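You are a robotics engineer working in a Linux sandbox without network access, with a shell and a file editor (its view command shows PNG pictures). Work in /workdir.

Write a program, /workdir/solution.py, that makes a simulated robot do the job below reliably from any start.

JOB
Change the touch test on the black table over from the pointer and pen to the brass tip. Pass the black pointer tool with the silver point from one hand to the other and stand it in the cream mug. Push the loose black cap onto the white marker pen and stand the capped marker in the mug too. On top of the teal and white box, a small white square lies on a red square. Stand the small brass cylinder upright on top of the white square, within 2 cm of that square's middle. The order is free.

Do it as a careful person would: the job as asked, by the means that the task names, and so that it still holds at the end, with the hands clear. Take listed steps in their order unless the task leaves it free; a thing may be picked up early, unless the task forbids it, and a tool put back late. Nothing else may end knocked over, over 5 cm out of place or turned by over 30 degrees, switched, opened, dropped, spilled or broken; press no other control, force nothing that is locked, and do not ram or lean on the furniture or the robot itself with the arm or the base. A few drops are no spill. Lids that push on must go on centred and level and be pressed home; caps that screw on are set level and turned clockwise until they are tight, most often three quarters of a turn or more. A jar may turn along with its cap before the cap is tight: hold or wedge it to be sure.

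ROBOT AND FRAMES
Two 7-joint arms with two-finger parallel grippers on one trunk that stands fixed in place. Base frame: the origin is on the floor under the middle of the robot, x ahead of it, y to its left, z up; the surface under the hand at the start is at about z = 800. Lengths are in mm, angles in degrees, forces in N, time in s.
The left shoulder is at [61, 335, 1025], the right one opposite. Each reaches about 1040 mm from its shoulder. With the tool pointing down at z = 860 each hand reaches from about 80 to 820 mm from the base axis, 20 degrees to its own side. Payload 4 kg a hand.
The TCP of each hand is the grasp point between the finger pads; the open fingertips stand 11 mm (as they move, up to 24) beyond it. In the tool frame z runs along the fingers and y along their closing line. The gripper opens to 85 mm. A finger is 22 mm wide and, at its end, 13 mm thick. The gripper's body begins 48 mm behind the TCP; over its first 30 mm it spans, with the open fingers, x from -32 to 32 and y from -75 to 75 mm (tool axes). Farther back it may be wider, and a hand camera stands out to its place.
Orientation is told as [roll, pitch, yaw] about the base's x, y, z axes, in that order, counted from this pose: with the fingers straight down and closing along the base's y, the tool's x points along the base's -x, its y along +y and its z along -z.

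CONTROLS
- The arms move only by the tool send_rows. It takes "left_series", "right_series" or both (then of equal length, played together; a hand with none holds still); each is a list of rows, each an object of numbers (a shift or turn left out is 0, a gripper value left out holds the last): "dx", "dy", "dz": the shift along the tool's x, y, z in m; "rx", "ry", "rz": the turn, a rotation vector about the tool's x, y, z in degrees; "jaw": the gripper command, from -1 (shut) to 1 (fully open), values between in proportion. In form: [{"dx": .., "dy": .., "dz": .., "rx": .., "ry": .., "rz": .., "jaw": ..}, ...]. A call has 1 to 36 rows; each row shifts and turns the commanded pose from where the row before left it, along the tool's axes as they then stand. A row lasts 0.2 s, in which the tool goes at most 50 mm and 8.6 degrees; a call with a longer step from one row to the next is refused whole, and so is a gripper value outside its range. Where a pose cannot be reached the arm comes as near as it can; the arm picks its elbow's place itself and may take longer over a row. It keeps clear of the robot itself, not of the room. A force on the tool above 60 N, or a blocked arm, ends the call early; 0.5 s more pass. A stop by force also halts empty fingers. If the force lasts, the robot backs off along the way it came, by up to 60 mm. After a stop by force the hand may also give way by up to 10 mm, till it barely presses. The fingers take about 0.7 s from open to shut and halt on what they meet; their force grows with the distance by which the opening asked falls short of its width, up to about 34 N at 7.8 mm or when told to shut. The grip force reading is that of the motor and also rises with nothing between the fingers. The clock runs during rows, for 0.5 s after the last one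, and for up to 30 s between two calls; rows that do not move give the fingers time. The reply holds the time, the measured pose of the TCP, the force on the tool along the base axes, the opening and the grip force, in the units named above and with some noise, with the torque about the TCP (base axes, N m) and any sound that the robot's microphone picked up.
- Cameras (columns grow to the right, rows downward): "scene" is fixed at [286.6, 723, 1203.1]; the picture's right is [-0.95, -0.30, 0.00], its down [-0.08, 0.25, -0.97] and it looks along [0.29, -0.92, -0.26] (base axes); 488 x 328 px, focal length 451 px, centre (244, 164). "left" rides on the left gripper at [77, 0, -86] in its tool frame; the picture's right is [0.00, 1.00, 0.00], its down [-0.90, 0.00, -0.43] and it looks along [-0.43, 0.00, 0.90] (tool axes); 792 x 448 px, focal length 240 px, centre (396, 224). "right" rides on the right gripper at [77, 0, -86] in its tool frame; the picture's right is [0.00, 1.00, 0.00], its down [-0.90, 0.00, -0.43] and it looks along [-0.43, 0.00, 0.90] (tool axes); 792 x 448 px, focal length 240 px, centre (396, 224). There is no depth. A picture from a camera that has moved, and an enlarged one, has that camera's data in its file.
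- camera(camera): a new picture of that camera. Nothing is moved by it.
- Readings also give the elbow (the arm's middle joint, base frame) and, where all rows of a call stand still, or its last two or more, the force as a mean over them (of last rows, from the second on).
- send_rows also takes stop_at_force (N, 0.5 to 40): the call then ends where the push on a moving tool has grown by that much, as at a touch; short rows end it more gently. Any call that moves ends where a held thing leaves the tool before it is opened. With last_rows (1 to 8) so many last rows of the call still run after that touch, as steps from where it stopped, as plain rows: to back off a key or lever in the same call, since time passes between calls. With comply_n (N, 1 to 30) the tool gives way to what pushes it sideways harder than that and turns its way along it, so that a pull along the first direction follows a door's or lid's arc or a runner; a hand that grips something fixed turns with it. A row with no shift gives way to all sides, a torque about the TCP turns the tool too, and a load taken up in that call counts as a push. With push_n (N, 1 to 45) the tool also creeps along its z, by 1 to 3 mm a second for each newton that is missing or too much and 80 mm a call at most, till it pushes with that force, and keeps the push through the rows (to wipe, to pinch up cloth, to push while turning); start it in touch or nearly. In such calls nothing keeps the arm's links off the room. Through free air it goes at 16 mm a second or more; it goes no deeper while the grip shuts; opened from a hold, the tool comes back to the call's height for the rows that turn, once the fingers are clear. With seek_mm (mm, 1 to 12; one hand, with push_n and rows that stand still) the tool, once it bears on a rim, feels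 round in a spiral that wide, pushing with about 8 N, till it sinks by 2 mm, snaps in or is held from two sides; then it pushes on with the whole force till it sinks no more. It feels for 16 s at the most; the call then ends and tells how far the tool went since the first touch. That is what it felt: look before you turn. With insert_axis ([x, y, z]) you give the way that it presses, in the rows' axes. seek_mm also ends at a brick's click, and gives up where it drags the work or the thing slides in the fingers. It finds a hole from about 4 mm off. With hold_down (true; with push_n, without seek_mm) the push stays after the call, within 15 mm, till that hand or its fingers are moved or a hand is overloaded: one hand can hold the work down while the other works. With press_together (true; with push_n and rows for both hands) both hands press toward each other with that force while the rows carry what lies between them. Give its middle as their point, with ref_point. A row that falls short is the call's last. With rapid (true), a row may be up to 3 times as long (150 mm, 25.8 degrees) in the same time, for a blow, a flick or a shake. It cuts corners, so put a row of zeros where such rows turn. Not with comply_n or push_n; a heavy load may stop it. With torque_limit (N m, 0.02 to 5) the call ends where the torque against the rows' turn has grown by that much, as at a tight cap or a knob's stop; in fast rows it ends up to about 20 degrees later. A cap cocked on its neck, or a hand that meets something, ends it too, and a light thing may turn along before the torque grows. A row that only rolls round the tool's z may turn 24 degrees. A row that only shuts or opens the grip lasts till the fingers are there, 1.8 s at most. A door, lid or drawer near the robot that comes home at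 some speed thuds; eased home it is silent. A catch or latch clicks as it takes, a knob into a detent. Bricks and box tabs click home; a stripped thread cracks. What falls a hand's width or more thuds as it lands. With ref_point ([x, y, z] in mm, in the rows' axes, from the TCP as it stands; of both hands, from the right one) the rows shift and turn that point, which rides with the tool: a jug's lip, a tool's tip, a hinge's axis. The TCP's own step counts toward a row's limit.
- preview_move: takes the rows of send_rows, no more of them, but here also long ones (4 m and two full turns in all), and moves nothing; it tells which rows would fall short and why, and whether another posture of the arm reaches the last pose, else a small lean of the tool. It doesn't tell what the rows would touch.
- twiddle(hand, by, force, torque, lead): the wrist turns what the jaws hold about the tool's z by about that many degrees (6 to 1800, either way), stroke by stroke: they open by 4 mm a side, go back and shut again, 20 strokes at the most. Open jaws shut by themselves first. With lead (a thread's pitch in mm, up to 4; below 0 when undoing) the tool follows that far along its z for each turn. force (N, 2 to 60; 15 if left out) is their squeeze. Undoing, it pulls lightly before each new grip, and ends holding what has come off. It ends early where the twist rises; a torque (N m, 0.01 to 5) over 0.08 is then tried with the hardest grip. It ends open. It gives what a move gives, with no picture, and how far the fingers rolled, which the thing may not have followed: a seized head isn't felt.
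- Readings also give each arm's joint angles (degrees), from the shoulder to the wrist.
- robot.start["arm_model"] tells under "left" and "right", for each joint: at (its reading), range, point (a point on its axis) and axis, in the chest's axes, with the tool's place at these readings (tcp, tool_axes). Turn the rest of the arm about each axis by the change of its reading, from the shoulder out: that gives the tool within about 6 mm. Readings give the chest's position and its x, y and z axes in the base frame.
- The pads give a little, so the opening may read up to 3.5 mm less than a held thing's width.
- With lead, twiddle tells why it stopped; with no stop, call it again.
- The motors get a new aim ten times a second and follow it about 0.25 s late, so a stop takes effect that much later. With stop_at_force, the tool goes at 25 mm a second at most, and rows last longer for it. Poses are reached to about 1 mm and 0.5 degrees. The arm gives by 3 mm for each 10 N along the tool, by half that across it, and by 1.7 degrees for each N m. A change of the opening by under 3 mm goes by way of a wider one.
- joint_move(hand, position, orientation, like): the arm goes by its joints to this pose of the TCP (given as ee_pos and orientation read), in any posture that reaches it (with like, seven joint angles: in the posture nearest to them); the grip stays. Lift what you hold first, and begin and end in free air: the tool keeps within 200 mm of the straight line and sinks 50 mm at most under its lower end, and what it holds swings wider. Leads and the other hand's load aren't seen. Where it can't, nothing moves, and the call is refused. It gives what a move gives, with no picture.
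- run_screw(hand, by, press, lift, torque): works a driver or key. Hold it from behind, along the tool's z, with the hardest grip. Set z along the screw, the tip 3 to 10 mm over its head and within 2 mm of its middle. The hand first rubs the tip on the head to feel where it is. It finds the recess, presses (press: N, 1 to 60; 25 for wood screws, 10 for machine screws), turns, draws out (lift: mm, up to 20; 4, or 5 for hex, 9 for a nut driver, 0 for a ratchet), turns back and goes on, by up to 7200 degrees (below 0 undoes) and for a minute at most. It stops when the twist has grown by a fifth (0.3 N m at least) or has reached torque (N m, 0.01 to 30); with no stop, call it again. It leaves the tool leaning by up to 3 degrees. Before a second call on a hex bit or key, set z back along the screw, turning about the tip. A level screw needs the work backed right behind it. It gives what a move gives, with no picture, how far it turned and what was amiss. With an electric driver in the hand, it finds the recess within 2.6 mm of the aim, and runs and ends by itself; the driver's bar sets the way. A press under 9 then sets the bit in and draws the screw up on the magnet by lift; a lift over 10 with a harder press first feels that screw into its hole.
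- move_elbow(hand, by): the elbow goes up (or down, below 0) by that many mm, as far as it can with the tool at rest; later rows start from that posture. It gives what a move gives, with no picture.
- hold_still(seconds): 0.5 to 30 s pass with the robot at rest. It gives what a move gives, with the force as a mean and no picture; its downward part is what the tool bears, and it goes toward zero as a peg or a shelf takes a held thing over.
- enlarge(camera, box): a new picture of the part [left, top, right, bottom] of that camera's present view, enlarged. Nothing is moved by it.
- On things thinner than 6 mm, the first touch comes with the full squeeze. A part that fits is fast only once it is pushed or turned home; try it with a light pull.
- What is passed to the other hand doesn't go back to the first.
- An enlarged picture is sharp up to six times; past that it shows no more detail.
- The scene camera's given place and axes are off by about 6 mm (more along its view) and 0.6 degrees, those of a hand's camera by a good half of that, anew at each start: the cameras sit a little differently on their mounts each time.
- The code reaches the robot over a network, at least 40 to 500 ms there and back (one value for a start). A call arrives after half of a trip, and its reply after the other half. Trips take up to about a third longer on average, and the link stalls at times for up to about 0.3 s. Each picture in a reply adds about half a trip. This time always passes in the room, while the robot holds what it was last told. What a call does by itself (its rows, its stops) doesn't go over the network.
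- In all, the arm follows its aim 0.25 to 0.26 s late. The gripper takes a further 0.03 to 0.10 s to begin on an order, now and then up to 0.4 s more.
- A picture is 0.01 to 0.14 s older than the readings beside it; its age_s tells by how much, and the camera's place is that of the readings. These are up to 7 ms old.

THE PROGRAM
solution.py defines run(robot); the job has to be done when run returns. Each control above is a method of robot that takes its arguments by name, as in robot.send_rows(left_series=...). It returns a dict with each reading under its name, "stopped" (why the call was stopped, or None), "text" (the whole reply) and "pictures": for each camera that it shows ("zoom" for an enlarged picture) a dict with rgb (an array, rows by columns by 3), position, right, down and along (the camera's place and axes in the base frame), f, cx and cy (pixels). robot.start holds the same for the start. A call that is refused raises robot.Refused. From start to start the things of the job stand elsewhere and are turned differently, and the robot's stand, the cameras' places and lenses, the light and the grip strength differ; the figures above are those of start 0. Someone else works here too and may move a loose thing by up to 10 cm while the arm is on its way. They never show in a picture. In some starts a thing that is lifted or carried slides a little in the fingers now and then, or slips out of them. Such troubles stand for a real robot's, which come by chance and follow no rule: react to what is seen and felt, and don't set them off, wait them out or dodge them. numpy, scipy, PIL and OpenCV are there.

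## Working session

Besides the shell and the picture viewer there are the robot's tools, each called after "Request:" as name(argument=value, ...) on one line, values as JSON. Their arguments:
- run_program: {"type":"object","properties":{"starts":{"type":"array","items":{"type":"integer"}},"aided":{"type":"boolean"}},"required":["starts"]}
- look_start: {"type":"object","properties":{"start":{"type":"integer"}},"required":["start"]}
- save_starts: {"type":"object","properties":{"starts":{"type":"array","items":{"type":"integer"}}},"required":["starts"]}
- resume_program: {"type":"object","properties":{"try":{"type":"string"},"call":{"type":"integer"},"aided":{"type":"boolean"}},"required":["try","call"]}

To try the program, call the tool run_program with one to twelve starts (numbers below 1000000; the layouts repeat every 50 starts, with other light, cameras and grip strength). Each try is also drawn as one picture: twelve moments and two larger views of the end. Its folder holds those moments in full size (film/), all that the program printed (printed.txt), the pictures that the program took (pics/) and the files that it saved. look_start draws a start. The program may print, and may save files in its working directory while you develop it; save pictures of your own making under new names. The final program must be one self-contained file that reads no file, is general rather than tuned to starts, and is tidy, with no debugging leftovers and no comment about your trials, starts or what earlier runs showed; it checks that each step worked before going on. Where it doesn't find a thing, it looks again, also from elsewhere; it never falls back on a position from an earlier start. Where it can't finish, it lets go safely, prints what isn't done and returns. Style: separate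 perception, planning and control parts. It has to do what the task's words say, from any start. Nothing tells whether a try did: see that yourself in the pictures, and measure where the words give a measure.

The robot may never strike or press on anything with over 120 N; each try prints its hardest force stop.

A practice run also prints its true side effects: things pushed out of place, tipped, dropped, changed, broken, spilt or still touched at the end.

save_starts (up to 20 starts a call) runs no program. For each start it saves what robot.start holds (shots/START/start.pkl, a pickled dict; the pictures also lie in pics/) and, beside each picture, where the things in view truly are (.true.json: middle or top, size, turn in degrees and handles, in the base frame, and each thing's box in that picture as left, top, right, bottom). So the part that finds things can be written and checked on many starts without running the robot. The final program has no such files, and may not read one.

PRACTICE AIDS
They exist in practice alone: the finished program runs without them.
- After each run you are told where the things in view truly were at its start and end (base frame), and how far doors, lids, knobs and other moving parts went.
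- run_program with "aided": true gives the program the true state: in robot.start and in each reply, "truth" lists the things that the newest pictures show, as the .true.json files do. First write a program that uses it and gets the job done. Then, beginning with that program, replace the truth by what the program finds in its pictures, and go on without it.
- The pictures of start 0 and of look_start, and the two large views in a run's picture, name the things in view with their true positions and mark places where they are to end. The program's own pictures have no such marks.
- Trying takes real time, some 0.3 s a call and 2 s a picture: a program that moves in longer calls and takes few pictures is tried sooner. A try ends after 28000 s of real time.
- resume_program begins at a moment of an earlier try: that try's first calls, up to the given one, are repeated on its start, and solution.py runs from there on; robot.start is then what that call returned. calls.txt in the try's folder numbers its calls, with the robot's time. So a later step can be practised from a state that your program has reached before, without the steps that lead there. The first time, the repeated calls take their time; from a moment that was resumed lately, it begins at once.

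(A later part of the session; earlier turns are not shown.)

```bash
cd /workdir; mkdir -p dev; cat > dev/tab.py <<'E'
import json,pickle,glob,os
names=['black pointer tool','mug','white marker pen','black marker cap','brass test cylinder','white square','red test square','teal and white box']
T={}
for d in sorted(glob.glob('shots/*'),key=lambda x:int(x.split('/')[1])):
    s=int(d.split('/')[1]);t={}
    for f in glob.glob(d+'/pics/*.true.json'):
        for th in json.load(open(f))['things']: t[th['name']]=th
    T[s]=t
alln=set(n for t in T.values() for n in t);print(alln)
for n in names+['lamp head','lower lamp arm']:
    print(n)
    for s,t in T.items():
        if n in t:
            th=t[n];print('  ',s,th['centre'],th.get('size'),th.get('yaw'),th.get('tilt'),th.get('foot_top_z'),th.get('handles',''))
        if n.startswith('l') and s>8: break
for s in T:
    st=pickle.load(open(f'shots/{s}/start.pkl','rb'))
    print(s,st['left_ee_pos'],st['right_ee_pos'],st['left_orientation'],st['chest position'],st['pictures']['scene']['position'],st['pictures']['left']['f'],st['pictures']['right']['f'],st['pictures']['left']['rgb'].shape)
E
python3 dev/tab.py
```

```text
{'black pointer tool', 'lower lamp arm', 'white square', 'black marker cap', 'teal and white box', 'white marker pen', 'camera lead', 'brass test cylinder', 'lamp head', 'red test square', 'mug', 'upper lamp arm', 'lamp swivel foot'}
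black pointer tool
   0 [770.0, -274.0, 811.0] [118.0, 24.0, 22.0] -89.0 0 [800.0, 822.0] 
   1 [943.0, 80.0, 811.0] [118.0, 24.0, 22.0] 108.0 0 [800.0, 822.0] 
   2 [850.0, -12.0, 811.0] [118.0, 24.0, 22.0] 68.0 0 [800.0, 822.0] 
   3 [868.0, -35.0, 811.0] [118.0, 24.0, 22.0] 28.0 0 [800.0, 822.0] 
   4 [840.0, 108.0, 811.0] [118.0, 24.0, 22.0] -122.0 0 [800.0, 822.0] 
   5 [506.0, -45.0, 811.0] [118.0, 24.0, 22.0] 74.0 0 [800.0, 822.0] 
   6 [796.0, -56.0, 811.0] [118.0, 24.0, 22.0] -100.0 0 [800.0, 822.0] 
   7 [741.0, -47.0, 811.0] [118.0, 24.0, 22.0] 8.0 0 [800.0, 822.0] 
   8 [902.0, -41.0, 811.0] [118.0, 24.0, 22.0] 85.0 0 [800.0, 822.0] 
   9 [907.0, -27.0, 811.0] [118.0, 24.0, 22.0] -103.0 0 [800.0, 822.0] 
   10 [865.0, 68.0, 811.0] [118.0, 24.0, 22.0] 106.0 0 [800.0, 822.0] 
   11 [559.0, -100.0, 811.0] [118.0, 24.0, 22.0] 108.0 0 [800.0, 822.0] 
   12 [653.0, 52.0, 811.0] [118.0, 24.0, 22.0] 168.0 0 [800.0, 822.0] 
   13 [919.0, 24.0, 811.0] [118.0, 24.0, 22.0] -33.0 0 [800.0, 822.0] 
   14 [802.0, 1.0, 811.0] [118.0, 24.0, 22.0] -84.0 0 [800.0, 822.0] 
   15 [474.0, -90.0, 811.0] [118.0, 24.0, 22.0] 57.0 0 [800.0, 822.0] 
   16 [594.0, -34.0, 811.0] [118.0, 24.0, 22.0] 4.0 0 [800.0, 822.0] 
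   17 [775.0, 33.0, 811.0] [118.0, 24.0, 22.0] 175.0 0 [800.0, 822.0] 
   18 [753.0, -99.0, 811.0] [118.0, 24.0, 22.0] -129.0 0 [800.0, 822.0] 
   19 [697.0, -6.0, 811.0] [118.0, 24.0, 22.0] -175.0 0 [800.0, 822.0] 
   20 [851.0, -56.0, 811.0] [118.0, 24.0, 22.0] 151.0 0 [800.0, 822.0] 
   21 [837.0, 11.0, 811.0] [118.0, 24.0, 22.0] 107.0 0 [800.0, 822.0] 
   22 [675.0, 7.0, 811.0] [118.0, 24.0, 22.0] 18.0 0 [800.0, 822.0] 
   23 [740.0, -9.0, 811.0] [118.0, 24.0, 22.0] 27.0 0 [800.0, 822.0] 
   24 [909.0, -28.0, 811.0] [118.0, 24.0, 22.0] 89.0 0 [800.0, 822.0] 
   25 [708.0, -72.0, 811.0] [118.0, 24.0, 22.0] -48.0 0 [800.0, 822.0] 
   26 [912.0, -45.0, 811.0] [118.0, 24.0, 22.0] -158.0 0 [800.0, 822.0] 
   27 [826.0, 69.0, 811.0] [118.0, 24.0, 22.0] -114.0 0 [800.0, 822.0] 
   28 [902.0, -16.0, 811.0] [118.0, 24.0, 22.0] -170.0 0 [800.0, 822.0] 
   29 [627.0, -57.0, 811.0] [118.0, 24.0, 22.0] 82.0 0 [800.0, 822.0] 
mug
   0 [674.0, -322.0, 847.0] [116.0, 78.0, 95.0] -173.0 0 [800.0, 895.0] [[621.0, -329.0, 855.0]]
   1 [581.0, -302.0, 847.0] [116.0, 78.0, 95.0] -143.0 0 [800.0, 895.0] [[538.0, -334.0, 855.0]]
   2 [722.0, -83.0, 847.0] [116.0, 78.0, 95.0] -174.0 0 [800.0, 895.0] [[669.0, -88.0, 855.0]]
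   3 [643.0, -187.0, 847.0] [116.0, 78.0, 95.0] 88.0 0 [800.0, 895.0] [[645.0, -134.0, 855.0]]
   4 [627.0, -197.0, 847.0] [116.0, 78.0, 95.0] -57.0 0 [800.0, 895.0] [[656.0, -242.0, 855.0]]
   5 [582.0, -223.0, 847.0] [116.0, 78.0, 95.0] -94.0 0 [800.0, 895.0] [[579.0, -276.0, 855.0]]
   6 [629.0, -249.0, 847.0] [116.0, 78.0, 95.0] 94.0 0 [800.0, 895.0] [[624.0, -196.0, 855.0]]
   7 [661.0, -174.0, 847.0] [116.0, 78.0, 95.0] -1.0 0 [800.0, 895.0] [[714.0, -175.0, 855.0]]
   8 [760.0, -180.0, 847.0] [116.0, 78.0, 95.0] -90.0 0 [800.0, 895.0] [[760.0, -234.0, 855.0]]
   9 [729.0, -199.0, 847.0] [116.0, 78.0, 95.0] 116.0 0 [800.0, 895.0] [[706.0, -151.0, 855.0]]
   10 [683.0, -194.0, 847.0] [116.0, 78.0, 95.0] -110.0 0 [800.0, 895.0] [[664.0, -244.0, 855.0]]
   11 [716.0, -131.0, 847.0] [116.0, 78.0, 95.0] -108.0 0 [800.0, 895.0] [[700.0, -182.0, 855.0]]
   12 [725.0, -102.0, 847.0] [116.0, 78.0, 95.0] 45.0 0 [800.0, 895.0] [[762.0, -64.0, 855.0]]
   13 [780.0, -278.0, 847.0] [116.0, 78.0, 95.0] 144.0 0 [800.0, 895.0] [[737.0, -246.0, 855.0]]
   14 [569.0, -252.0, 847.0] [116.0, 78.0, 95.0] -10.0 0 [800.0, 895.0] [[621.0, -262.0, 855.0]]
   15 [641.0, -336.0, 847.0] [116.0, 78.0, 95.0] 70.0 0 [800.0, 895.0] [[660.0, -286.0, 855.0]]
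   16 [580.0, -333.0, 847.0] [116.0, 78.0, 95.0] 146.0 0 [800.0, 895.0] [[536.0, -303.0, 855.0]]
   17 [705.0, -129.0, 847.0] [116.0, 78.0, 95.0] -92.0 0 [800.0, 895.0] [[703.0, -182.0, 855.0]]
   18 [641.0, -76.0, 847.0] [116.0, 78.0, 95.0] 95.0 0 [800.0, 895.0] [[636.0, -23.0, 855.0]]
   19 [732.0, -305.0, 847.0] [116.0, 78.0, 95.0] -28.0 0 [800.0, 895.0] [[779.0, -331.0, 855.0]]
   20 [731.0, -237.0, 847.0] [116.0, 78.0, 95.0] -45.0 0 [800.0, 895.0] [[769.0, -274.0, 855.0]]
   21 [552.0, -328.0, 847.0] [116.0, 78.0, 95.0] -80.0 0 [800.0, 895.0] [[562.0, -380.0, 855.0]]
   22 [696.0, -170.0, 847.0] [116.0, 78.0, 95.0] 158.0 0 [800.0, 895.0] [[647.0, -150.0, 855.0]]
   23 [730.0, -209.0, 847.0] [116.0, 78.0, 95.0] 20.0 0 [800.0, 895.0] [[780.0, -191.0, 855.0]]
   24 [712.0, -180.0, 847.0] [116.0, 78.0, 95.0] -119.0 0 [800.0, 895.0] [[686.0, -226.0, 855.0]]
   25 [620.0, -242.0, 847.0] [116.0, 78.0, 95.0] 90.0 0 [800.0, 895.0] [[620.0, -188.0, 855.0]]
   26 [711.0, -204.0, 847.0] [116.0, 78.0, 95.0] -20.0 0 [800.0, 895.0] [[761.0, -223.0, 855.0]]
   27 [675.0, -118.0, 847.0] [116.0, 78.0, 95.0] 122.0 0 [800.0, 895.0] [[646.0, -72.0, 855.0]]
   28 [789.0, -231.0, 847.0] [116.0, 78.0, 95.0] -172.0 0 [800.0, 895.0] [[736.0, -238.0, 855.0]]
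   29 [747.0, -227.0, 847.0] [116.0, 78.0, 95.0] -6.0 0 [800.0, 895.0] [[800.0, -233.0, 855.0]]
white marker pen
   0 [622.0, -136.0, 808.0] [17.0, 17.0, 129.0] -2.0 90 [798.0, 818.0] 
   1 [622.0, -86.0, 808.0] [17.0, 17.0, 129.0] -2.0 90 [798.0, 818.0] 
   2 [572.0, -136.0, 808.0] [17.0, 17.0, 129.0] -2.0 90 [798.0, 818.0] 
   3 [572.0, -86.0, 808.0] [17.0, 17.0, 129.0] -2.0 90 [798.0, 818.0] 
   4 [572.0, -36.0, 808.0] [17.0, 17.0, 129.0] -2.0 90 [798.0, 818.0] 
   5 [572.0, -36.0, 808.0] [17.0, 17.0, 129.0] -2.0 90 [798.0, 818.0] 
   6 [622.0, -86.0, 808.0] [17.0, 17.0, 129.0] -2.0 90 [798.0, 818.0] 
   7 [572.0, -136.0, 808.0] [17.0, 17.0, 129.0] -2.0 90 [798.0, 818.0] 
   8 [572.0, -136.0, 808.0] [17.0, 17.0, 129.0] -2.0 90 [798.0, 818.0] 
   9 [572.0, -136.0, 808.0] [17.0, 17.0, 129.0] -2.0 90 [798.0, 818.0] 
   10 [572.0, -36.0, 808.0] [17.0, 17.0, 129.0] -2.0 90 [798.0, 818.0] 
   11 [622.0, -136.0, 808.0] [17.0, 17.0, 129.0] -2.0 90 [798.0, 818.0] 
   12 [622.0, -86.0, 808.0] [17.0, 17.0, 129.0] -2.0 90 [798.0, 818.0] 
   13 [622.0, -86.0, 808.0] [17.0, 17.0, 129.0] -2.0 90 [798.0, 818.0] 
   14 [572.0, -86.0, 808.0] [17.0, 17.0, 129.0] -2.0 90 [798.0, 818.0] 
   15 [572.0, -136.0, 808.0] [17.0, 17.0, 129.0] -2.0 90 [798.0, 818.0] 
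   16 [572.0, -136.0, 808.0] [17.0, 17.0, 129.0] -2.0 90 [798.0, 818.0] 
   17 [572.0, -86.0, 808.0] [17.0, 17.0, 129.0] -2.0 90 [798.0, 818.0] 
   18 [572.0, -86.0, 808.0] [17.0, 17.0, 129.0] -2.0 90 [798.0, 818.0] 
   19 [572.0, -136.0, 808.0] [17.0, 17.0, 129.0] -2.0 90 [798.0, 818.0] 
   20 [572.0, -136.0, 808.0] [17.0, 17.0, 129.0] -2.0 90 [798.0, 818.0] 
   21 [572.0, -136.0, 808.0] [17.0, 17.0, 129.0] -2.0 90 [798.0, 818.0] 
   22 [572.0, -86.0, 808.0] [17.0, 17.0, 129.0] -2.0 90 [798.0, 818.0] 
   23 [622.0, -136.0, 808.0] [17.0, 17.0, 129.0] -2.0 90 [798.0, 818.0] 
   24 [572.0, -136.0, 808.0] [17.0, 17.0, 129.0] -2.0 90 [798.0, 818.0] 
   25 [572.0, -86.0, 808.0] [17.0, 17.0, 129.0] -2.0 90 [798.0, 818.0] 
   26 [572.0, -136.0, 808.0] [17.0, 17.0, 129.0] -2.0 90 [798.0, 818.0] 
   27 [572.0, -86.0, 808.0] [17.0, 17.0, 129.0] -2.0 90 [798.0, 818.0] 
   28 [622.0, -86.0, 808.0] [17.0, 17.0, 129.0] -2.0 90 [798.0, 818.0] 
   29 [572.0, -136.0, 808.0] [17.0, 17.0, 129.0] -2.0 90 [798.0, 818.0] 
black marker cap
   0 [499.0, -180.0, 821.0] [21.0, 18.0, 42.0] 0.0 0 [800.0, 842.0] 
   1 [499.0, -130.0, 821.0] [21.0, 18.0, 42.0] 0.0 0 [800.0, 842.0] 
   2 [449.0, -180.0, 821.0] [21.0, 18.0, 42.0] 0.0 0 [800.0, 842.0] 
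   3 [449.0, -130.0, 821.0] [21.0, 18.0, 42.0] 0.0 0 [800.0, 842.0] 
   4 [449.0, -80.0, 821.0] [21.0, 18.0, 42.0] 0.0 0 [800.0, 842.0] 
   5 [449.0, -80.0, 821.0] [21.0, 18.0, 42.0] 0.0 0 [800.0, 842.0] 
   6 [499.0, -130.0, 821.0] [21.0, 18.0, 42.0] 0.0 0 [800.0, 842.0] 
   7 [449.0, -180.0, 821.0] [21.0, 18.0, 42.0] 0.0 0 [800.0, 842.0] 
   8 [449.0, -180.0, 821.0] [21.0, 18.0, 42.0] 0.0 0 [800.0, 842.0] 
   9 [449.0, -180.0, 821.0] [21.0, 18.0, 42.0] 0.0 0 [800.0, 842.0] 
   10 [449.0, -80.0, 821.0] [21.0, 18.0, 42.0] 0.0 0 [800.0, 842.0] 
   11 [499.0, -180.0, 821.0] [21.0, 18.0, 42.0] 0.0 0 [800.0, 842.0] 
   12 [499.0, -130.0, 821.0] [21.0, 18.0, 42.0] 0.0 0 [800.0, 842.0] 
   13 [499.0, -130.0, 821.0] [21.0, 18.0, 42.0] 0.0 0 [800.0, 842.0] 
   14 [449.0, -130.0, 821.0] [21.0, 18.0, 42.0] 0.0 0 [800.0, 842.0] 
   15 [449.0, -180.0, 821.0] [21.0, 18.0, 42.0] 0.0 0 [800.0, 842.0] 
   16 [449.0, -180.0, 821.0] [21.0, 18.0, 42.0] 0.0 0 [800.0, 842.0] 
   17 [449.0, -130.0, 821.0] [21.0, 18.0, 42.0] 0.0 0 [800.0, 842.0] 
   18 [449.0, -130.0, 821.0] [21.0, 18.0, 42.0] 0.0 0 [800.0, 842.0] 
   19 [449.0, -180.0, 821.0] [21.0, 18.0, 42.0] 0.0 0 [800.0, 842.0] 
   20 [449.0, -180.0, 821.0] [21.0, 18.0, 42.0] 0.0 0 [800.0, 842.0] 
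   21 [449.0, -180.0, 821.0] [21.0, 18.0, 42.0] 0.0 0 [800.0, 842.0] 
   22 [449.0, -130.0, 821.0] [21.0, 18.0, 42.0] 0.0 0 [800.0, 842.0] 
   23 [499.0, -180.0, 821.0] [21.0, 18.0, 42.0] 0.0 0 [800.0, 842.0] 
   24 [449.0, -180.0, 821.0] [21.0, 18.0, 42.0] 0.0 0 [800.0, 842.0] 
   25 [449.0, -130.0, 821.0] [21.0, 18.0, 42.0] 0.0 0 [800.0, 842.0] 
   26 [449.0, -180.0, 821.0] [21.0, 18.0, 42.0] 0.0 0 [800.0, 842.0] 
   27 [449.0, -130.0, 821.0] [21.0, 18.0, 42.0] 0.0 0 [800.0, 842.0] 
   28 [499.0, -130.0, 821.0] [21.0, 18.0, 42.0] 0.0 0 [800.0, 842.0] 
   29 [449.0, -180.0, 821.0] [21.0, 18.0, 42.0] 0.0 0 [800.0, 842.0] 
brass test cylinder
   0 [556.0, 130.0, 820.0] [25.0, 25.0, 40.0] 112.0 0 [800.0, 840.0] 
   1 [780.0, -66.0, 820.0] [25.0, 25.0, 40.0] -16.0 0 [800.0, 840.0] 
   2 [497.0, 126.0, 820.0] [25.0, 25.0, 40.0] 133.0 0 [800.0, 840.0] 
   3 [505.0, -74.0, 820.0] [25.0, 25.0, 40.0] 128.0 0 [800.0, 840.0] 
   4 [667.0, 96.0, 820.0] [25.0, 25.0, 40.0] -145.0 0 [800.0, 840.0] 
   5 [639.0, 58.0, 820.0] [25.0, 25.0, 40.0] 85.0 0 [800.0, 840.0] 
   6 [860.0, -5.0, 820.0] [25.0, 25.0, 40.0] 31.0 0 [800.0, 840.0] 
   7 [449.0, 126.0, 820.0] [25.0, 25.0, 40.0] -136.0 0 [800.0, 840.0] 
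   8 [707.0, 1.0, 820.0] [25.0, 25.0, 40.0] -82.0 0 [800.0, 840.0] 
   9 [439.0, -52.0, 820.0] [25.0, 25.0, 40.0] -87.0 0 [800.0, 840.0] 
   10 [445.0, 84.0, 820.0] [25.0, 25.0, 40.0] 179.0 0 [800.0, 840.0] 
   11 [771.0, -32.0, 820.0] [25.0, 25.0, 40.0] 96.0 0 [800.0, 840.0] 
   12 [483.0, 51.0, 820.0] [25.0, 25.0, 40.0] -39.0 0 [800.0, 840.0] 
   13 [828.0, -87.0, 820.0] [25.0, 25.0, 40.0] 123.0 0 [800.0, 840.0] 
   14 [497.0, 192.0, 820.0] [25.0, 25.0, 40.0] 180.0 0 [800.0, 840.0] 
   15 [676.0, -162.0, 820.0] [25.0, 25.0, 40.0] -157.0 0 [800.0, 840.0] 
   16 [440.0, -92.0, 820.0] [25.0, 25.0, 40.0] 22.0 0 [800.0, 840.0] 
   17 [614.0, -91.0, 820.0] [25.0, 25.0, 40.0] -25.0 0 [800.0, 840.0] 
   18 [466.0, 132.0, 820.0] [25.0, 25.0, 40.0] 68.0 0 [800.0, 840.0] 
   19 [369.0, 44.0, 820.0] [25.0, 25.0, 40.0] 5.0 0 [800.0, 840.0] 
   20 [674.0, -15.0, 820.0] [25.0, 25.0, 40.0] 180.0 0 [800.0, 840.0] 
   21 [417.0, -21.0, 820.0] [25.0, 25.0, 40.0] -116.0 0 [800.0, 840.0] 
   22 [775.0, 26.0, 820.0] [25.0, 25.0, 40.0] 14.0 0 [800.0, 840.0] 
   23 [454.0, -147.0, 820.0] [25.0, 25.0, 40.0] -177.0 0 [800.0, 840.0] 
   24 [683.0, -40.0, 820.0] [25.0, 25.0, 40.0] -154.0 0 [800.0, 840.0] 
   25 [793.0, 70.0, 820.0] [25.0, 25.0, 40.0] -33.0 0 [800.0, 840.0] 
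   26 [494.0, 38.0, 820.0] [25.0, 25.0, 40.0] -108.0 0 [800.0, 840.0] 
   27 [775.0, -122.0, 820.0] [25.0, 25.0, 40.0] 143.0 0 [800.0, 840.0] 
   28 [517.0, -19.0, 820.0] [25.0, 25.0, 40.0] 96.0 0 [800.0, 840.0] 
   29 [516.0, -176.0, 820.0] [25.0, 25.0, 40.0] -26.0 0 [800.0, 840.0] 
white square
   0 [690.0, 190.0, 894.0] [25.0, 25.0, 5.0] 0.0 0 [892.0, 897.0] 
   1 [690.0, 240.0, 894.0] [25.0, 25.0, 5.0] 0.0 0 [892.0, 897.0] 
   2 [640.0, 190.0, 894.0] [25.0, 25.0, 5.0] 0.0 0 [892.0, 897.0] 
   3 [640.0, 240.0, 894.0] [25.0, 25.0, 5.0] 0.0 0 [892.0, 897.0] 
   4 [640.0, 290.0, 894.0] [25.0, 25.0, 5.0] 0.0 0 [892.0, 897.0] 
   5 [640.0, 290.0, 894.0] [25.0, 25.0, 5.0] 0.0 0 [892.0, 897.0] 
   6 [690.0, 240.0, 894.0] [25.0, 25.0, 5.0] 0.0 0 [892.0, 897.0] 
   7 [640.0, 190.0, 894.0] [25.0, 25.0, 5.0] 0.0 0 [892.0, 897.0] 
   8 [640.0, 190.0, 894.0] [25.0, 25.0, 5.0] 0.0 0 [892.0, 897.0] 
   9 [640.0, 190.0, 894.0] [25.0, 25.0, 5.0] 0.0 0 [892.0, 897.0] 
   10 [640.0, 290.0, 894.0] [25.0, 25.0, 5.0] 0.0 0 [892.0, 897.0] 
   11 [690.0, 190.0, 894.0] [25.0, 25.0, 5.0] 0.0 0 [892.0, 897.0] 
   12 [690.0, 240.0, 894.0] [25.0, 25.0, 5.0] 0.0 0 [892.0, 897.0] 
   13 [690.0, 240.0, 894.0] [25.0, 25.0, 5.0] 0.0 0 [892.0, 897.0] 
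   14 [640.0, 240.0, 894.0] [25.0, 25.0, 5.0] 0.0 0 [892.0, 897.0] 
   15 [640.0, 190.0, 894.0] [25.0, 25.0, 5.0] 0.0 0 [892.0, 897.0] 
   16 [640.0, 190.0, 894.0] [25.0, 25.0, 5.0] 0.0 0 [892.0, 897.0] 
   17 [640.0, 240.0, 894.0] [25.0, 25.0, 5.0] 0.0 0 [892.0, 897.0] 
   18 [640.0, 240.0, 894.0] [25.0, 25.0, 5.0] 0.0 0 [892.0, 897.0] 
   19 [640.0, 190.0, 894.0] [25.0, 25.0, 5.0] 0.0 0 [892.0, 897.0] 
   20 [640.0, 190.0, 894.0] [25.0, 25.0, 5.0] 0.0 0 [892.0, 897.0] 
   21 [640.0, 190.0, 894.0] [25.0, 25.0, 5.0] 0.0 0 [892.0, 897.0] 
   22 [640.0, 240.0, 894.0] [25.0, 25.0, 5.0] 0.0 0 [892.0, 897.0] 
   23 [690.0, 190.0, 894.0] [25.0, 25.0, 5.0] 0.0 0 [892.0, 897.0] 
   24 [640.0, 190.0, 894.0] [25.0, 25.0, 5.0] 0.0 0 [892.0, 897.0] 
   25 [640.0, 240.0, 894.0] [25.0, 25.0, 5.0] 0.0 0 [892.0, 897.0] 
   26 [640.0, 190.0, 894.0] [25.0, 25.0, 5.0] 0.0 0 [892.0, 897.0] 
   27 [640.0, 240.0, 894.0] [25.0, 25.0, 5.0] 0.0 0 [892.0, 897.0] 
   28 [690.0, 240.0, 894.0] [25.0, 25.0, 5.0] 0.0 0 [892.0, 897.0] 
   29 [640.0, 190.0, 894.0] [25.0, 25.0, 5.0] 0.0 0 [892.0, 897.0] 
red test square
   0 [690.0, 190.0, 886.0] [40.0, 40.0, 12.0] 0.0 0 [880.0, 892.0] 
   1 [690.0, 240.0, 886.0] [40.0, 40.0, 12.0] 0.0 0 [880.0, 892.0] 
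   2 [640.0, 190.0, 886.0] [40.0, 40.0, 12.0] 0.0 0 [880.0, 892.0] 
   3 [640.0, 240.0, 886.0] [40.0, 40.0, 12.0] 0.0 0 [880.0, 892.0] 
   4 [640.0, 290.0, 886.0] [40.0, 40.0, 12.0] 0.0 0 [880.0, 892.0] 
   6 [690.0, 240.0, 886.0] [40.0, 40.0, 12.0] 0.0 0 [880.0, 892.0] 
   7 [640.0, 190.0, 886.0] [40.0, 40.0, 12.0] 0.0 0 [880.0, 892.0] 
   8 [640.0, 190.0, 886.0] [40.0, 40.0, 12.0] 0.0 0 [880.0, 892.0] 
   9 [640.0, 190.0, 886.0] [40.0, 40.0, 12.0] 0.0 0 [880.0, 892.0] 
   10 [640.0, 290.0, 886.0] [40.0, 40.0, 12.0] 0.0 0 [880.0, 892.0] 
   12 [690.0, 240.0, 886.0] [40.0, 40.0, 12.0] 0.0 0 [880.0, 892.0] 
   14 [640.0, 240.0, 886.0] [40.0, 40.0, 12.0] 0.0 0 [880.0, 892.0] 
   15 [640.0, 190.0, 886.0] [40.0, 40.0, 12.0] 0.0 0 [880.0, 892.0] 
   16 [640.0, 190.0, 886.0] [40.0, 40.0, 12.0] 0.0 0 [880.0, 892.0] 
   17 [640.0, 240.0, 886.0] [40.0, 40.0, 12.0] 0.0 0 [880.0, 892.0] 
   18 [640.0, 240.0, 886.0] [40.0, 40.0, 12.0] 0.0 0 [880.0, 892.0] 
   19 [640.0, 190.0, 886.0] [40.0, 40.0, 12.0] 0.0 0 [880.0, 892.0] 
   20 [640.0, 190.0, 886.0] [40.0, 40.0, 12.0] 0.0 0 [880.0, 892.0] 
   21 [640.0, 190.0, 886.0] [40.0, 40.0, 12.0] 0.0 0 [880.0, 892.0] 
   22 [640.0, 240.0, 886.0] [40.0, 40.0, 12.0] 0.0 0 [880.0, 892.0] 
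   23 [690.0, 190.0, 886.0] [40.0, 40.0, 12.0] 0.0 0 [880.0, 892.0] 
   24 [640.0, 190.0, 886.0] [40.0, 40.0, 12.0] 0.0 0 [880.0, 892.0] 
   25 [640.0, 240.0, 886.0] [40.0, 40.0, 12.0] 0.0 0 [880.0, 892.0] 
   26 [640.0, 190.0, 886.0] [40.0, 40.0, 12.0] 0.0 0 [880.0, 892.0] 
   27 [640.0, 240.0, 886.0] [40.0, 40.0, 12.0] 0.0 0 [880.0, 892.0] 
   28 [690.0, 240.0, 886.0] [40.0, 40.0, 12.0] 0.0 0 [880.0, 892.0] 
   29 [640.0, 190.0, 886.0] [40.0, 40.0, 12.0] 0.0 0 [880.0, 892.0] 
teal and white box
   0 [703.0, 217.0, 840.0] [222.0, 330.0, 80.0] -1.0 0 [800.0, 880.0] 
   1 [703.0, 267.0, 840.0] [222.0, 330.0, 80.0] -1.0 0 [800.0, 880.0] 
   2 [653.0, 217.0, 840.0] [222.0, 330.0, 80.0] -1.0 0 [800.0, 880.0] 
   3 [653.0, 267.0, 840.0] [222.0, 330.0, 80.0] -1.0 0 [800.0, 880.0] 
   6 [703.0, 267.0, 840.0] [222.0, 330.0, 80.0] -1.0 0 [800.0, 880.0] 
   7 [653.0, 217.0, 840.0] [222.0, 330.0, 80.0] -1.0 0 [800.0, 880.0] 
   9 [653.0, 217.0, 840.0] [222.0, 330.0, 80.0] -1.0 0 [800.0, 880.0] 
   12 [703.0, 267.0, 840.0] [222.0, 330.0, 80.0] -1.0 0 [800.0, 880.0] 
   14 [653.0, 267.0, 840.0] [222.0, 330.0, 80.0] -1.0 0 [800.0, 880.0] 
   15 [653.0, 217.0, 840.0] [222.0, 330.0, 80.0] -1.0 0 [800.0, 880.0] 
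   16 [653.0, 217.0, 840.0] [222.0, 330.0, 80.0] -1.0 0 [800.0, 880.0] 
   17 [653.0, 267.0, 840.0] [222.0, 330.0, 80.0] -1.0 0 [800.0, 880.0] 
   19 [653.0, 217.0, 840.0] [222.0, 330.0, 80.0] -1.0 0 [800.0, 880.0] 
   20 [653.0, 217.0, 840.0] [222.0, 330.0, 80.0] -1.0 0 [800.0, 880.0] 
   21 [653.0, 217.0, 840.0] [222.0, 330.0, 80.0] -1.0 0 [800.0, 880.0] 
   24 [653.0, 217.0, 840.0] [222.0, 330.0, 80.0] -1.0 0 [800.0, 880.0] 
   25 [653.0, 267.0, 840.0] [222.0, 330.0, 80.0] -1.0 0 [800.0, 880.0] 
   26 [653.0, 217.0, 840.0] [222.0, 330.0, 80.0] -1.0 0 [800.0, 880.0] 
   28 [703.0, 267.0, 840.0] [222.0, 330.0, 80.0] -1.0 0 [800.0, 880.0] 
   29 [653.0, 217.0, 840.0] [222.0, 330.0, 80.0] -1.0 0 [800.0, 880.0] 
lamp head
   0 [698.0, 285.0, 1375.0] None None None None [[659.0, 277.0, 1387.0]]
   1 [698.0, 335.0, 1375.0] None None None None [[659.0, 327.0, 1387.0]]
   2 [648.0, 285.0, 1375.0] None None None None [[609.0, 277.0, 1387.0]]
   3 [648.0, 335.0, 1375.0] None None None None [[609.0, 327.0, 1387.0]]
   4 [648.0, 385.0, 1375.0] None None None None [[609.0, 377.0, 1387.0]]
   5 [648.0, 385.0, 1375.0] None None None None [[609.0, 377.0, 1387.0]]
   6 [698.0, 335.0, 1375.0] None None None None [[659.0, 327.0, 1387.0]]
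   7 [648.0, 285.0, 1375.0] None None None None [[609.0, 277.0, 1387.0]]
   8 [648.0, 285.0, 1375.0] None None None None [[609.0, 277.0, 1387.0]]
   9 [648.0, 285.0, 1375.0] None None None None [[609.0, 277.0, 1387.0]]
lower lamp arm
   0 [648.0, 513.0, 1084.0] None None None None [[659.0, 499.0, 1055.0]]
   2 [598.0, 513.0, 1084.0] None None None None [[609.0, 499.0, 1055.0]]
   7 [598.0, 513.0, 1084.0] None None None None [[609.0, 499.0, 1055.0]]
   9 [598.0, 513.0, 1084.0] None None None None [[609.0, 499.0, 1055.0]]
0 [438.4, 139.3, 1136.0] [447.3, -309.0, 1115.7] [0.0, 0.0, 0.0] [-0.1, -0.1, 1025.0] [ 286.6  723.  1203.1] 240.0 240.0 (448, 792, 3)
1 [426.6, 170.9, 1118.3] [402.4, -222.6, 1152.7] [0.0, 0.0, 0.0] [0.0, 0.2, 1024.9] [1449.4   95.4 1305.8] 240.0 240.0 (448, 792, 3)
2 [441.3, 128.9, 1085.8] [345.0, -150.2, 1188.0] [0.0, 0.0, 0.0] [0.2, 0.1, 1024.7] [ 997.6 -653.6 1280.9] 240.0 240.0 (448, 792, 3)
3 [448.3, 101.7, 1113.2] [403.1, -221.0, 1146.0] [0.0, 0.0, 0.0] [0.1, 0.1, 1024.7] [ 971.4  737.5 1187.3] 240.0 240.0 (448, 792, 3)
4 [346.6, 146.5, 1165.4] [422.6, -181.0, 1130.9] [0.0, 0.0, 0.0] [0.1, 0.1, 1024.7] [ 788.9 -744.3 1337. ] 240.0 240.0 (448, 792, 3)
5 [348.0, 143.0, 1195.4] [412.4, -203.5, 1118.4] [0.0, 0.0, 0.0] [0.2, 0.0, 1024.8] [1234.3   90.3 1202.9] 240.0 240.0 (448, 792, 3)
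6 [426.7, 171.3, 1086.1] [427.0, -170.3, 1118.7] [0.0, 0.0, 0.0] [0.0, -0.1, 1024.9] [1265.3 -309.3 1298.1] 240.0 240.0 (448, 792, 3)
7 [425.8, 173.4, 1136.0] [348.8, -140.9, 1174.6] [0.0, 0.0, 0.0] [0.0, -0.1, 1024.9] [1235.7   52.9 1335.4] 240.0 240.0 (448, 792, 3)
8 [346.6, 146.0, 1192.0] [335.8, -169.0, 1174.9] [0.0, 0.0, 0.0] [-0.0, 0.1, 1024.9] [1368.  -174.7 1246.4] 240.0 240.0 (448, 792, 3)
9 [441.6, 127.6, 1122.5] [408.5, -211.5, 1129.5] [0.0, 0.0, 0.0] [-0.0, 0.1, 1024.9] [ 986.1 -749.3 1237.5] 240.0 240.0 (448, 792, 3)
10 [342.5, 155.7, 1163.8] [360.4, -107.9, 1189.0] [0.0, 0.0, 0.0] [0.1, -0.2, 1024.8] [1081.8  611.4 1328.9] 240.0 240.0 (448, 792, 3)
11 [360.8, 106.7, 1187.8] [338.2, -164.5, 1206.0] [0.0, 0.0, 0.0] [-0.1, -0.1, 1024.8] [1086.2 -436.  1278.6] 240.0 240.0 (448, 792, 3)
12 [428.5, 167.0, 1153.1] [352.1, -132.8, 1175.5] [0.0, 0.0, 0.0] [-0.1, 0.1, 1024.8] [ 180.7 -617.7 1246.1] 240.0 240.0 (448, 792, 3)
13 [348.3, 141.9, 1176.0] [408.9, -210.0, 1122.1] [0.0, 0.0, 0.0] [0.1, -0.1, 1024.9] [1343.7 -497.4 1149. ] 240.0 240.0 (448, 792, 3)
14 [420.9, 184.8, 1160.2] [438.5, -138.2, 1121.7] [0.0, 0.0, 0.0] [-0.0, -0.1, 1024.8] [ 767.  -749.4 1303.6] 240.0 240.0 (448, 792, 3)
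15 [457.2, 48.9, 1189.5] [355.4, -291.2, 1184.9] [-0.1, -0.1, 0.0] [0.1, -0.1, 1024.7] [1208.8 -232.  1327.2] 240.0 240.0 (448, 792, 3)
16 [448.6, 102.1, 1086.2] [380.8, -257.8, 1167.7] [0.0, 0.0, 0.0] [0.0, 0.0, 1024.8] [1217.1  -69.  1264.8] 240.0 240.0 (448, 792, 3)
17 [413.6, 201.3, 1111.1] [331.4, -177.9, 1181.6] [-0.1, -0.1, 0.0] [0.0, -0.0, 1024.9] [1176.1  475.1 1211.5] 240.0 240.0 (448, 792, 3)
18 [343.3, 153.8, 1177.1] [338.3, -164.9, 1176.9] [0.0, 0.0, 0.0] [-0.0, -0.0, 1024.9] [ 928.6 -936.6 1473.4] 240.0 240.0 (448, 792, 3)
19 [440.4, 132.7, 1086.2] [390.7, -242.6, 1187.5] [0.0, 0.0, 0.0] [-0.0, -0.1, 1024.9] [1195.2  273.6 1263.8] 240.0 240.0 (448, 792, 3)
20 [357.9, 115.8, 1180.4] [325.3, -189.1, 1187.7] [0.0, 0.0, 0.0] [-0.0, 0.1, 1024.8] [ 695.1 -874.3 1138.7] 240.0 240.0 (448, 792, 3)
21 [430.3, 161.7, 1142.7] [372.3, -270.5, 1187.6] [0.0, 0.0, 0.0] [0.1, 0.1, 1024.7] [1329.7 -250.7 1297.8] 240.0 240.0 (448, 792, 3)
22 [352.5, 131.3, 1177.6] [337.6, -165.8, 1171.5] [0.0, 0.0, 0.0] [0.0, -0.1, 1024.9] [ 658.4 -706.5 1323.6] 240.0 240.0 (448, 792, 3)
23 [366.9, 83.3, 1168.3] [332.5, -175.8, 1199.4] [0.0, 0.0, 0.0] [0.2, 0.1, 1024.8] [ 801.  -727.1 1226.2] 240.0 240.0 (448, 792, 3)
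24 [350.8, 135.0, 1173.9] [403.2, -221.3, 1178.8] [0.0, 0.0, 0.0] [0.0, -0.1, 1024.8] [ 697.   776.5 1304.8] 240.0 240.0 (448, 792, 3)
25 [431.4, 159.6, 1086.1] [415.4, -197.3, 1164.8] [0.0, 0.0, 0.0] [0.1, -0.0, 1024.9] [1169.7 -446.3 1224. ] 240.0 240.0 (448, 792, 3)
26 [443.5, 121.5, 1114.0] [332.8, -175.5, 1215.0] [0.0, 0.0, 0.0] [0.1, -0.1, 1024.8] [1398.2  -15.4 1346.6] 240.0 240.0 (448, 792, 3)
27 [356.5, 120.1, 1171.9] [405.5, -216.5, 1128.1] [0.0, 0.0, 0.0] [0.1, -0.0, 1024.8] [ 735.  -786.7 1168.5] 240.0 240.0 (448, 792, 3)
28 [426.3, 172.2, 1151.9] [342.6, -155.2, 1165.5] [0.0, 0.0, 0.0] [0.1, 0.1, 1024.8] [ 951.4 -729.7 1317.5] 240.0 240.0 (448, 792, 3)
29 [440.3, 132.8, 1085.9] [375.2, -265.5, 1197.6] [0.0, 0.0, 0.0] [0.0, 0.0, 1024.7] [1060.9  485.1 1320.9] 240.0 240.0 (448, 792, 3)
```

```bash
cd /workdir; cat > dev/mont.py <<'E'
import sys,cv2,numpy as np
def mont(files,cols,out,scale=1.0,label=True):
    ims=[cv2.imread(f) if isinstance(f,str) else f for f in files]
    h=max(i.shape[0] for i in ims);w=max(i.shape[1] for i in ims)
    rows=(len(ims)+cols-1)//cols
    M=np.zeros((rows*h,cols*w,3),np.uint8)
    for k,i in enumerate(ims):
        r,c=divmod(k,cols);M[r*h:r*h+i.shape[0],c*w:c*w+i.shape[1]]=i
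        if label and isinstance(files[k],str): cv2.putText(M,files[k][-28:],(c*w+3,r*h+14),0,0.45,(0,255,255),1)
    if scale!=1: M=cv2.resize(M,None,fx=scale,fy=scale,interpolation=cv2.INTER_AREA if scale<1 else cv2.INTER_CUBIC)
    cv2.imwrite(out,M)
if __name__=='__main__':
    mont(sys.argv[4:],int(sys.argv[2]),sys.argv[1],float(sys.argv[3]))
E
python3 dev/mont.py dev/m1.png 4 1 shots/{1,2,3,4,5,6,7,8,9,10,11,12}/pics/000_scene.png
python3 dev/mont.py dev/m2.png 2 1 shots/{1,3,5}/pics/000_{right,left}.png
```

```text
(no output)
```

View /workdir/dev/m1.png

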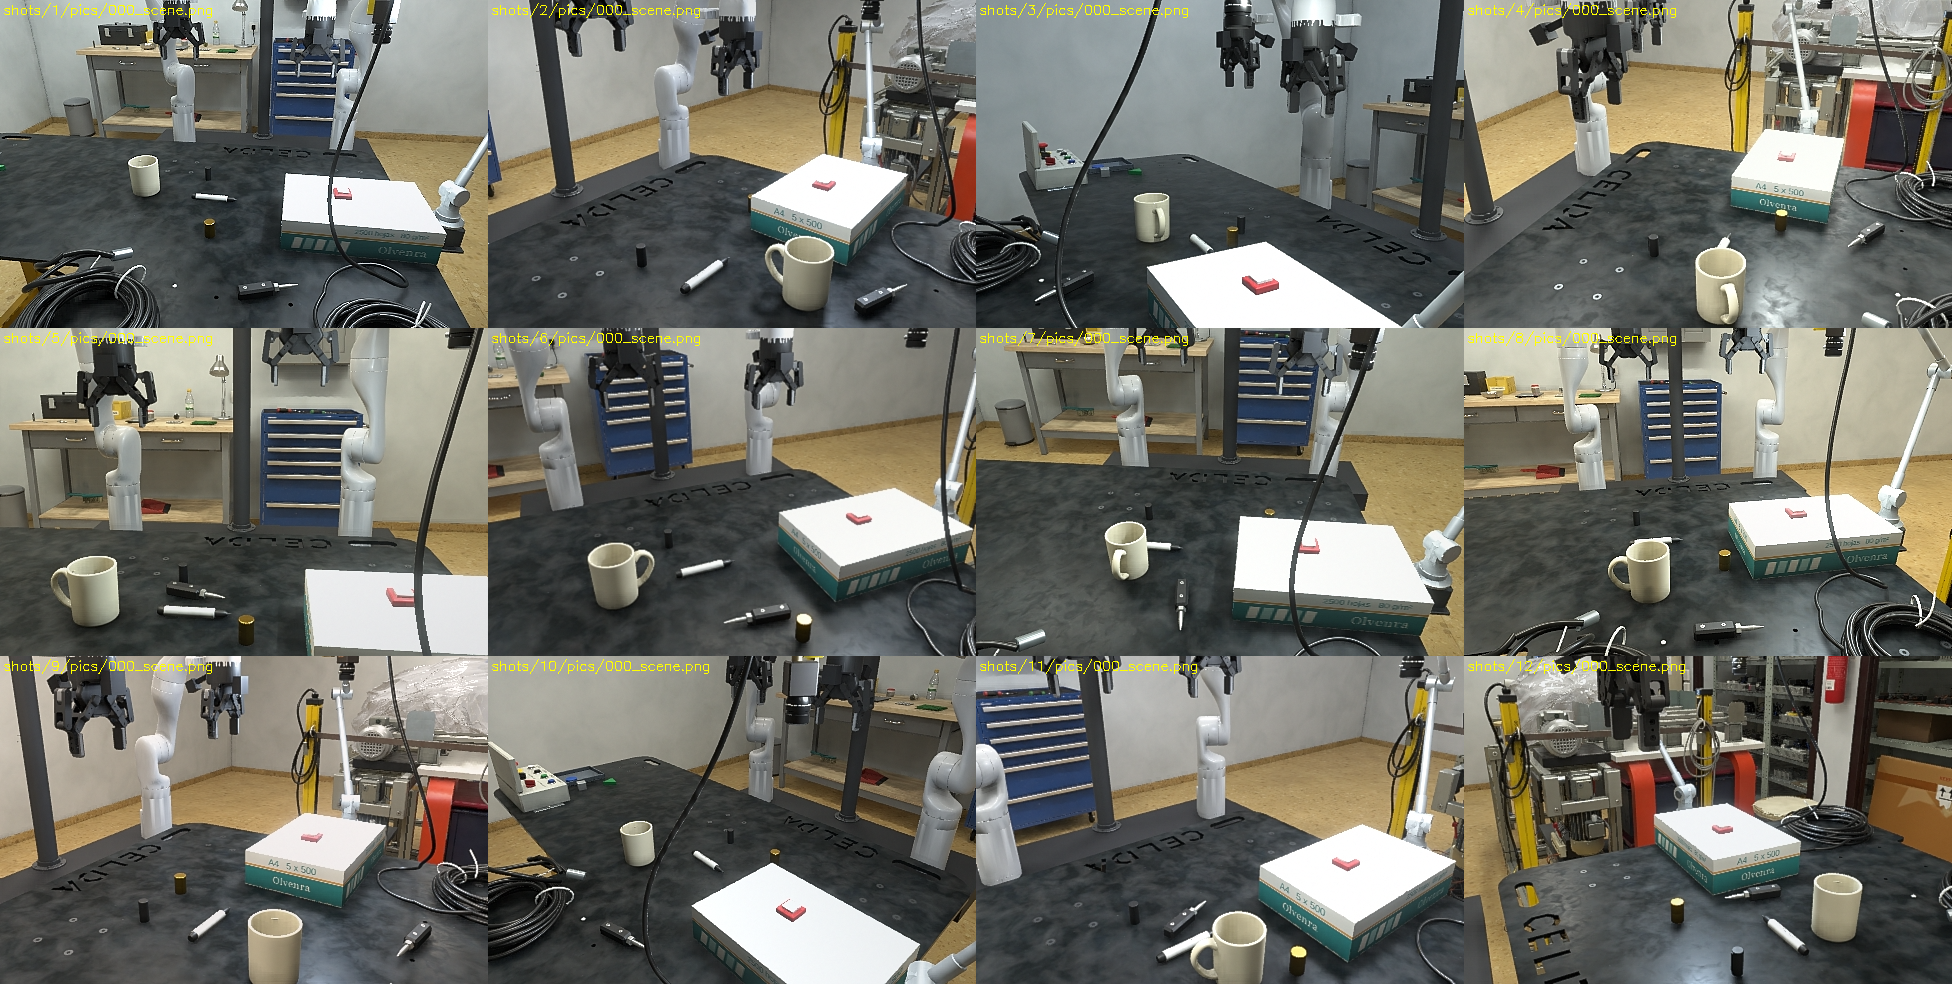

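View /workdir/dev/m2.png

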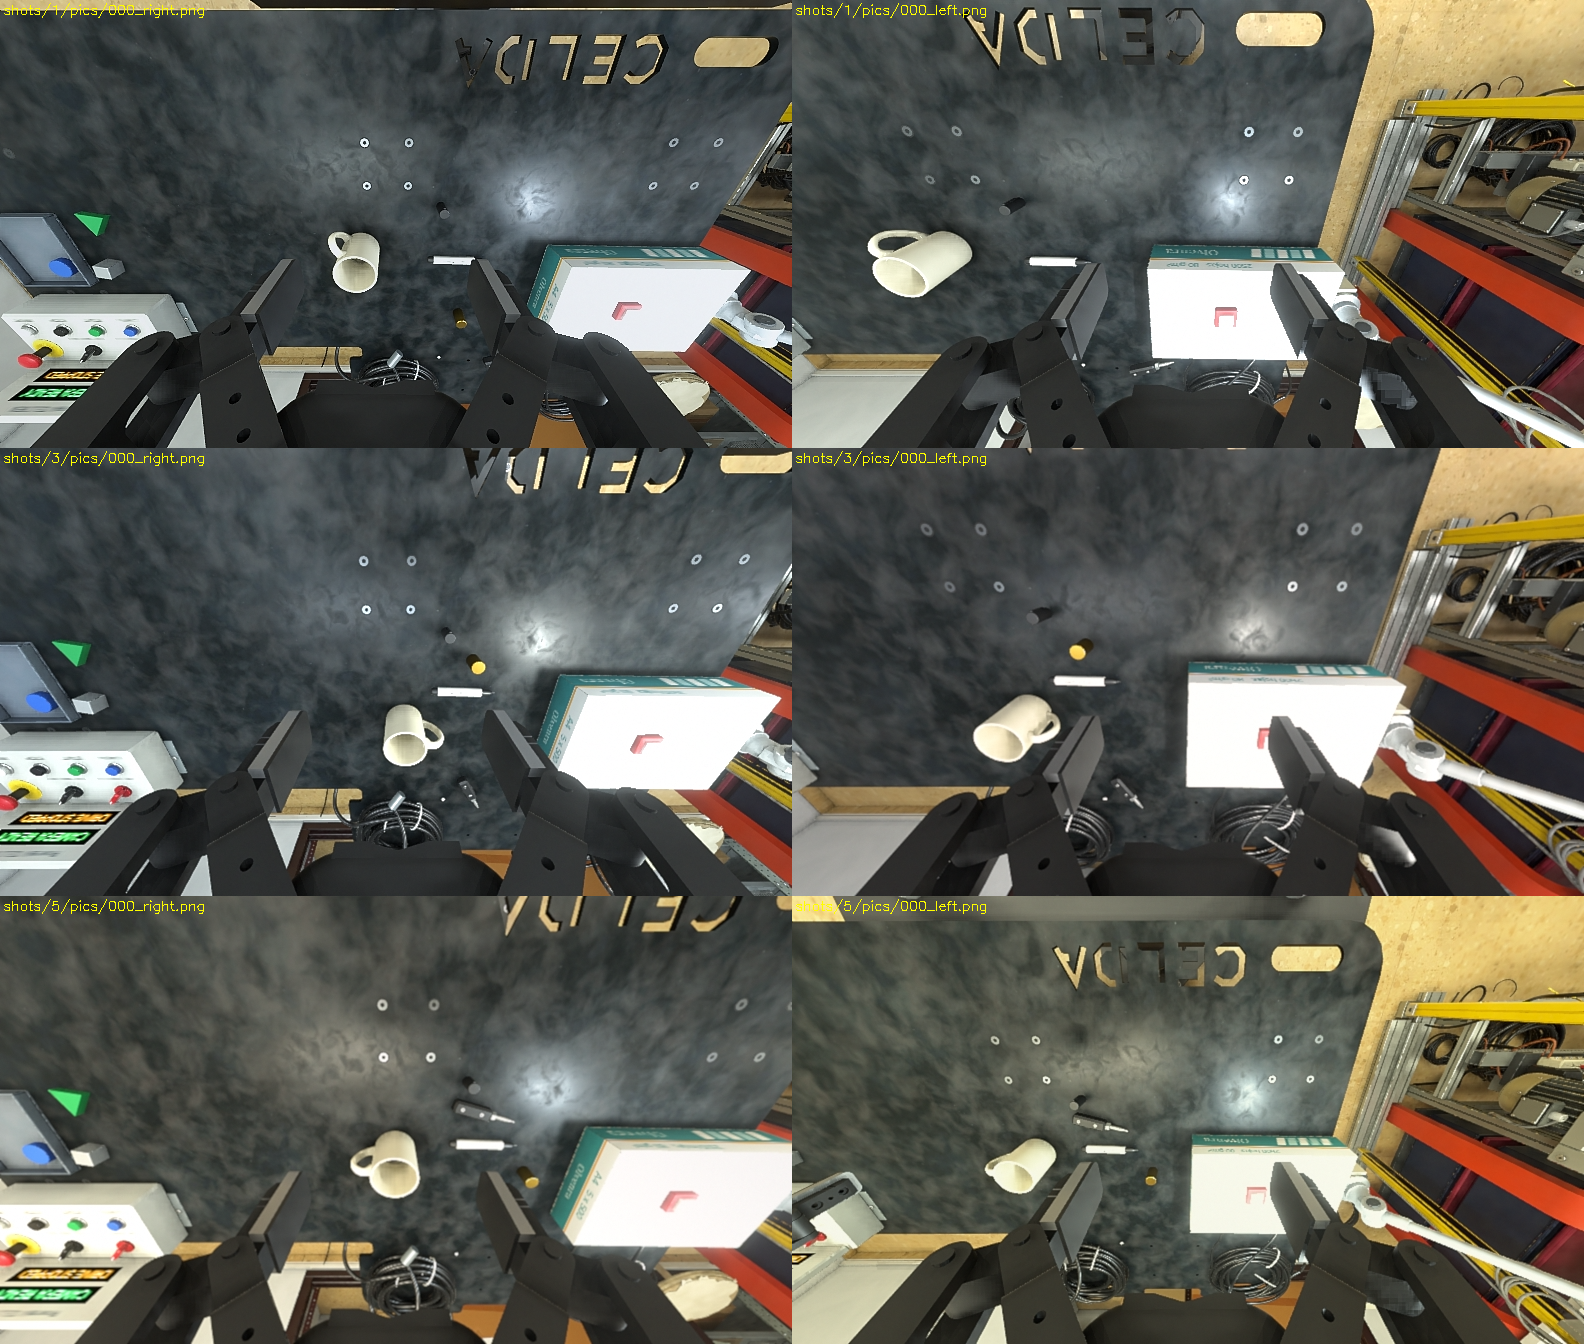

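```bash
cd /workdir; python3 - <<'E'
import json,glob
seen=set()
for f in sorted(glob.glob('shots/*/pics/*.true.json')):
    for th in json.load(open(f))['things']:
        if th['name'] in('camera lead','upper lamp arm','lamp swivel foot'):
            k=(th['name'],tuple(th['centre']))
            if k not in seen: seen.add(k);print(f,th)
E
cat > solution.py <<'E'
import numpy as np
from scipy.spatial.transform import Rotation as Rot
R0=np.diag([-1.,1,-1])
def pose(r,h):
    return np.array(r[h+'_ee_pos'],float), Rot.from_euler('xyz',r[h+'_orientation'],degrees=True).as_matrix()@R0
def rows(p,R,p2,R2,jaw=None):
    rv=Rot.from_matrix(R.T@R2).as_rotvec()
    n=int(max(1,np.ceil(np.linalg.norm(p2-p)/45),np.ceil(np.degrees(np.linalg.norm(rv))/8)))
    out=[]
    for i in range(n):
        Ri=R@Rot.from_rotvec(rv*i/n).as_matrix()
        d=Ri.T@(p2-p)/n/1000
        r=np.degrees(rv/n)
        row=dict(dx=d[0],dy=d[1],dz=d[2],rx=r[0],ry=r[1],rz=r[2])
        if jaw is not None: row['jaw']=jaw
        out.append(row)
    return out
def run(robot):
    r=robot.start
    T={t['name']:t for t in r['truth']} if isinstance(r['truth'],list) else r['truth']
    print(T)
    def go(h,p2,rpy=(0,0,0)):
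        nonlocal r
        p,R=pose(r,h)
        r=robot.send_rows(**{h+'_series':rows(p,R,np.array(p2,float),Rot.from_euler('xyz',rpy,degrees=True).as_matrix()@R0)})
        print(r['text']); print(list(r['pictures']), r.keys())
    def zoom(h,pt,half=60):
        c=robot.camera(camera=h)['pictures'][h]
        d=np.array(pt)-c['position']
        u=c['cx']+c['f']*d@c['right']/(d@c['along']);v=c['cy']+c['f']*d@c['down']/(d@c['along'])
        z=robot.enlarge(camera=h,box=[int(u-half),int(v-half*.6),int(u+half),int(v+half*.6)])
        print(z['text'],{k:(v.shape if k=='rgb' else v) for k,v in z['pictures']['zoom'].items()})
    go('left',[400,300,1100])
    for n,hf in (('black marker cap',50),('white marker pen',120),('black pointer tool',120)):
        c=np.array(T[n]['centre'])
        go('right',[c[0]+20,c[1],1000])
        go('right',[c[0]+40,c[1],900])
        zoom('right',c,hf)
        go('right',[c[0]+20,c[1],1000])
    go('right',[400,-300,1100])
    c=np.array(T['white square']['centre'])
    go('left',[450,200,1000])
    go('left',[c[0],c[1],950])
    zoom('left',c,60)
    go('left',[450,200,1000])
    go('left',[400,150,1050],(0,-60,0))
E
```

```text
shots/14/pics/000_left.true.json {'name': 'upper lamp arm', 'centre': [593.0, 569.0, 1245.0], 'handles': [[601.0, 527.0, 1280.0]], 'moves': 'turns', 'axis': [0.94, 0.33, 0.0], 'pivot': [561.0, 620.0, 1195.0], 'now': 0.0, 'shut_open': [-25.0, 25.0]}
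shots/14/pics/000_left.true.json {'name': 'camera lead', 'centre': [828.0, 239.0, 1028.0], 'corners': [[822.0, 346.0, 804.0], [708.0, 265.0, 1385.0], [886.0, 173.0, 1010.0], [904.0, 210.0, 909.0]], 'top_z': 1408.0, 'box': [396, 326, 462, 383]}
shots/15/pics/000_left.true.json {'name': 'camera lead', 'centre': [828.0, 189.0, 1028.0], 'corners': [[822.0, 296.0, 804.0], [708.0, 215.0, 1385.0], [886.0, 123.0, 1010.0], [904.0, 160.0, 909.0]], 'top_z': 1408.0, 'box': [425, 303, 480, 385]}
shots/16/pics/000_left.true.json {'name': 'lamp swivel foot', 'centre': [658.0, 428.0, 890.0], 'moves': 'turns', 'axis': [0.0, 0.0, 1.0], 'pivot': [658.0, 428.0, 843.0], 'now': 0.0, 'shut_open': [-60.0, 60.0], 'box': [573, 271, 641, 344]}
shots/17/pics/000_left.true.json {'name': 'lamp swivel foot', 'centre': [658.0, 478.0, 890.0], 'moves': 'turns', 'axis': [0.0, 0.0, 1.0], 'pivot': [658.0, 478.0, 843.0], 'now': 0.0, 'shut_open': [-60.0, 60.0], 'box': [536, 280, 585, 330]}
shots/2/pics/000_left.true.json {'name': 'upper lamp arm', 'centre': [593.0, 519.0, 1245.0], 'handles': [[601.0, 477.0, 1280.0]], 'moves': 'turns', 'axis': [0.94, 0.33, 0.0], 'pivot': [561.0, 570.0, 1195.0], 'now': 0.0, 'shut_open': [-25.0, 25.0]}
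```

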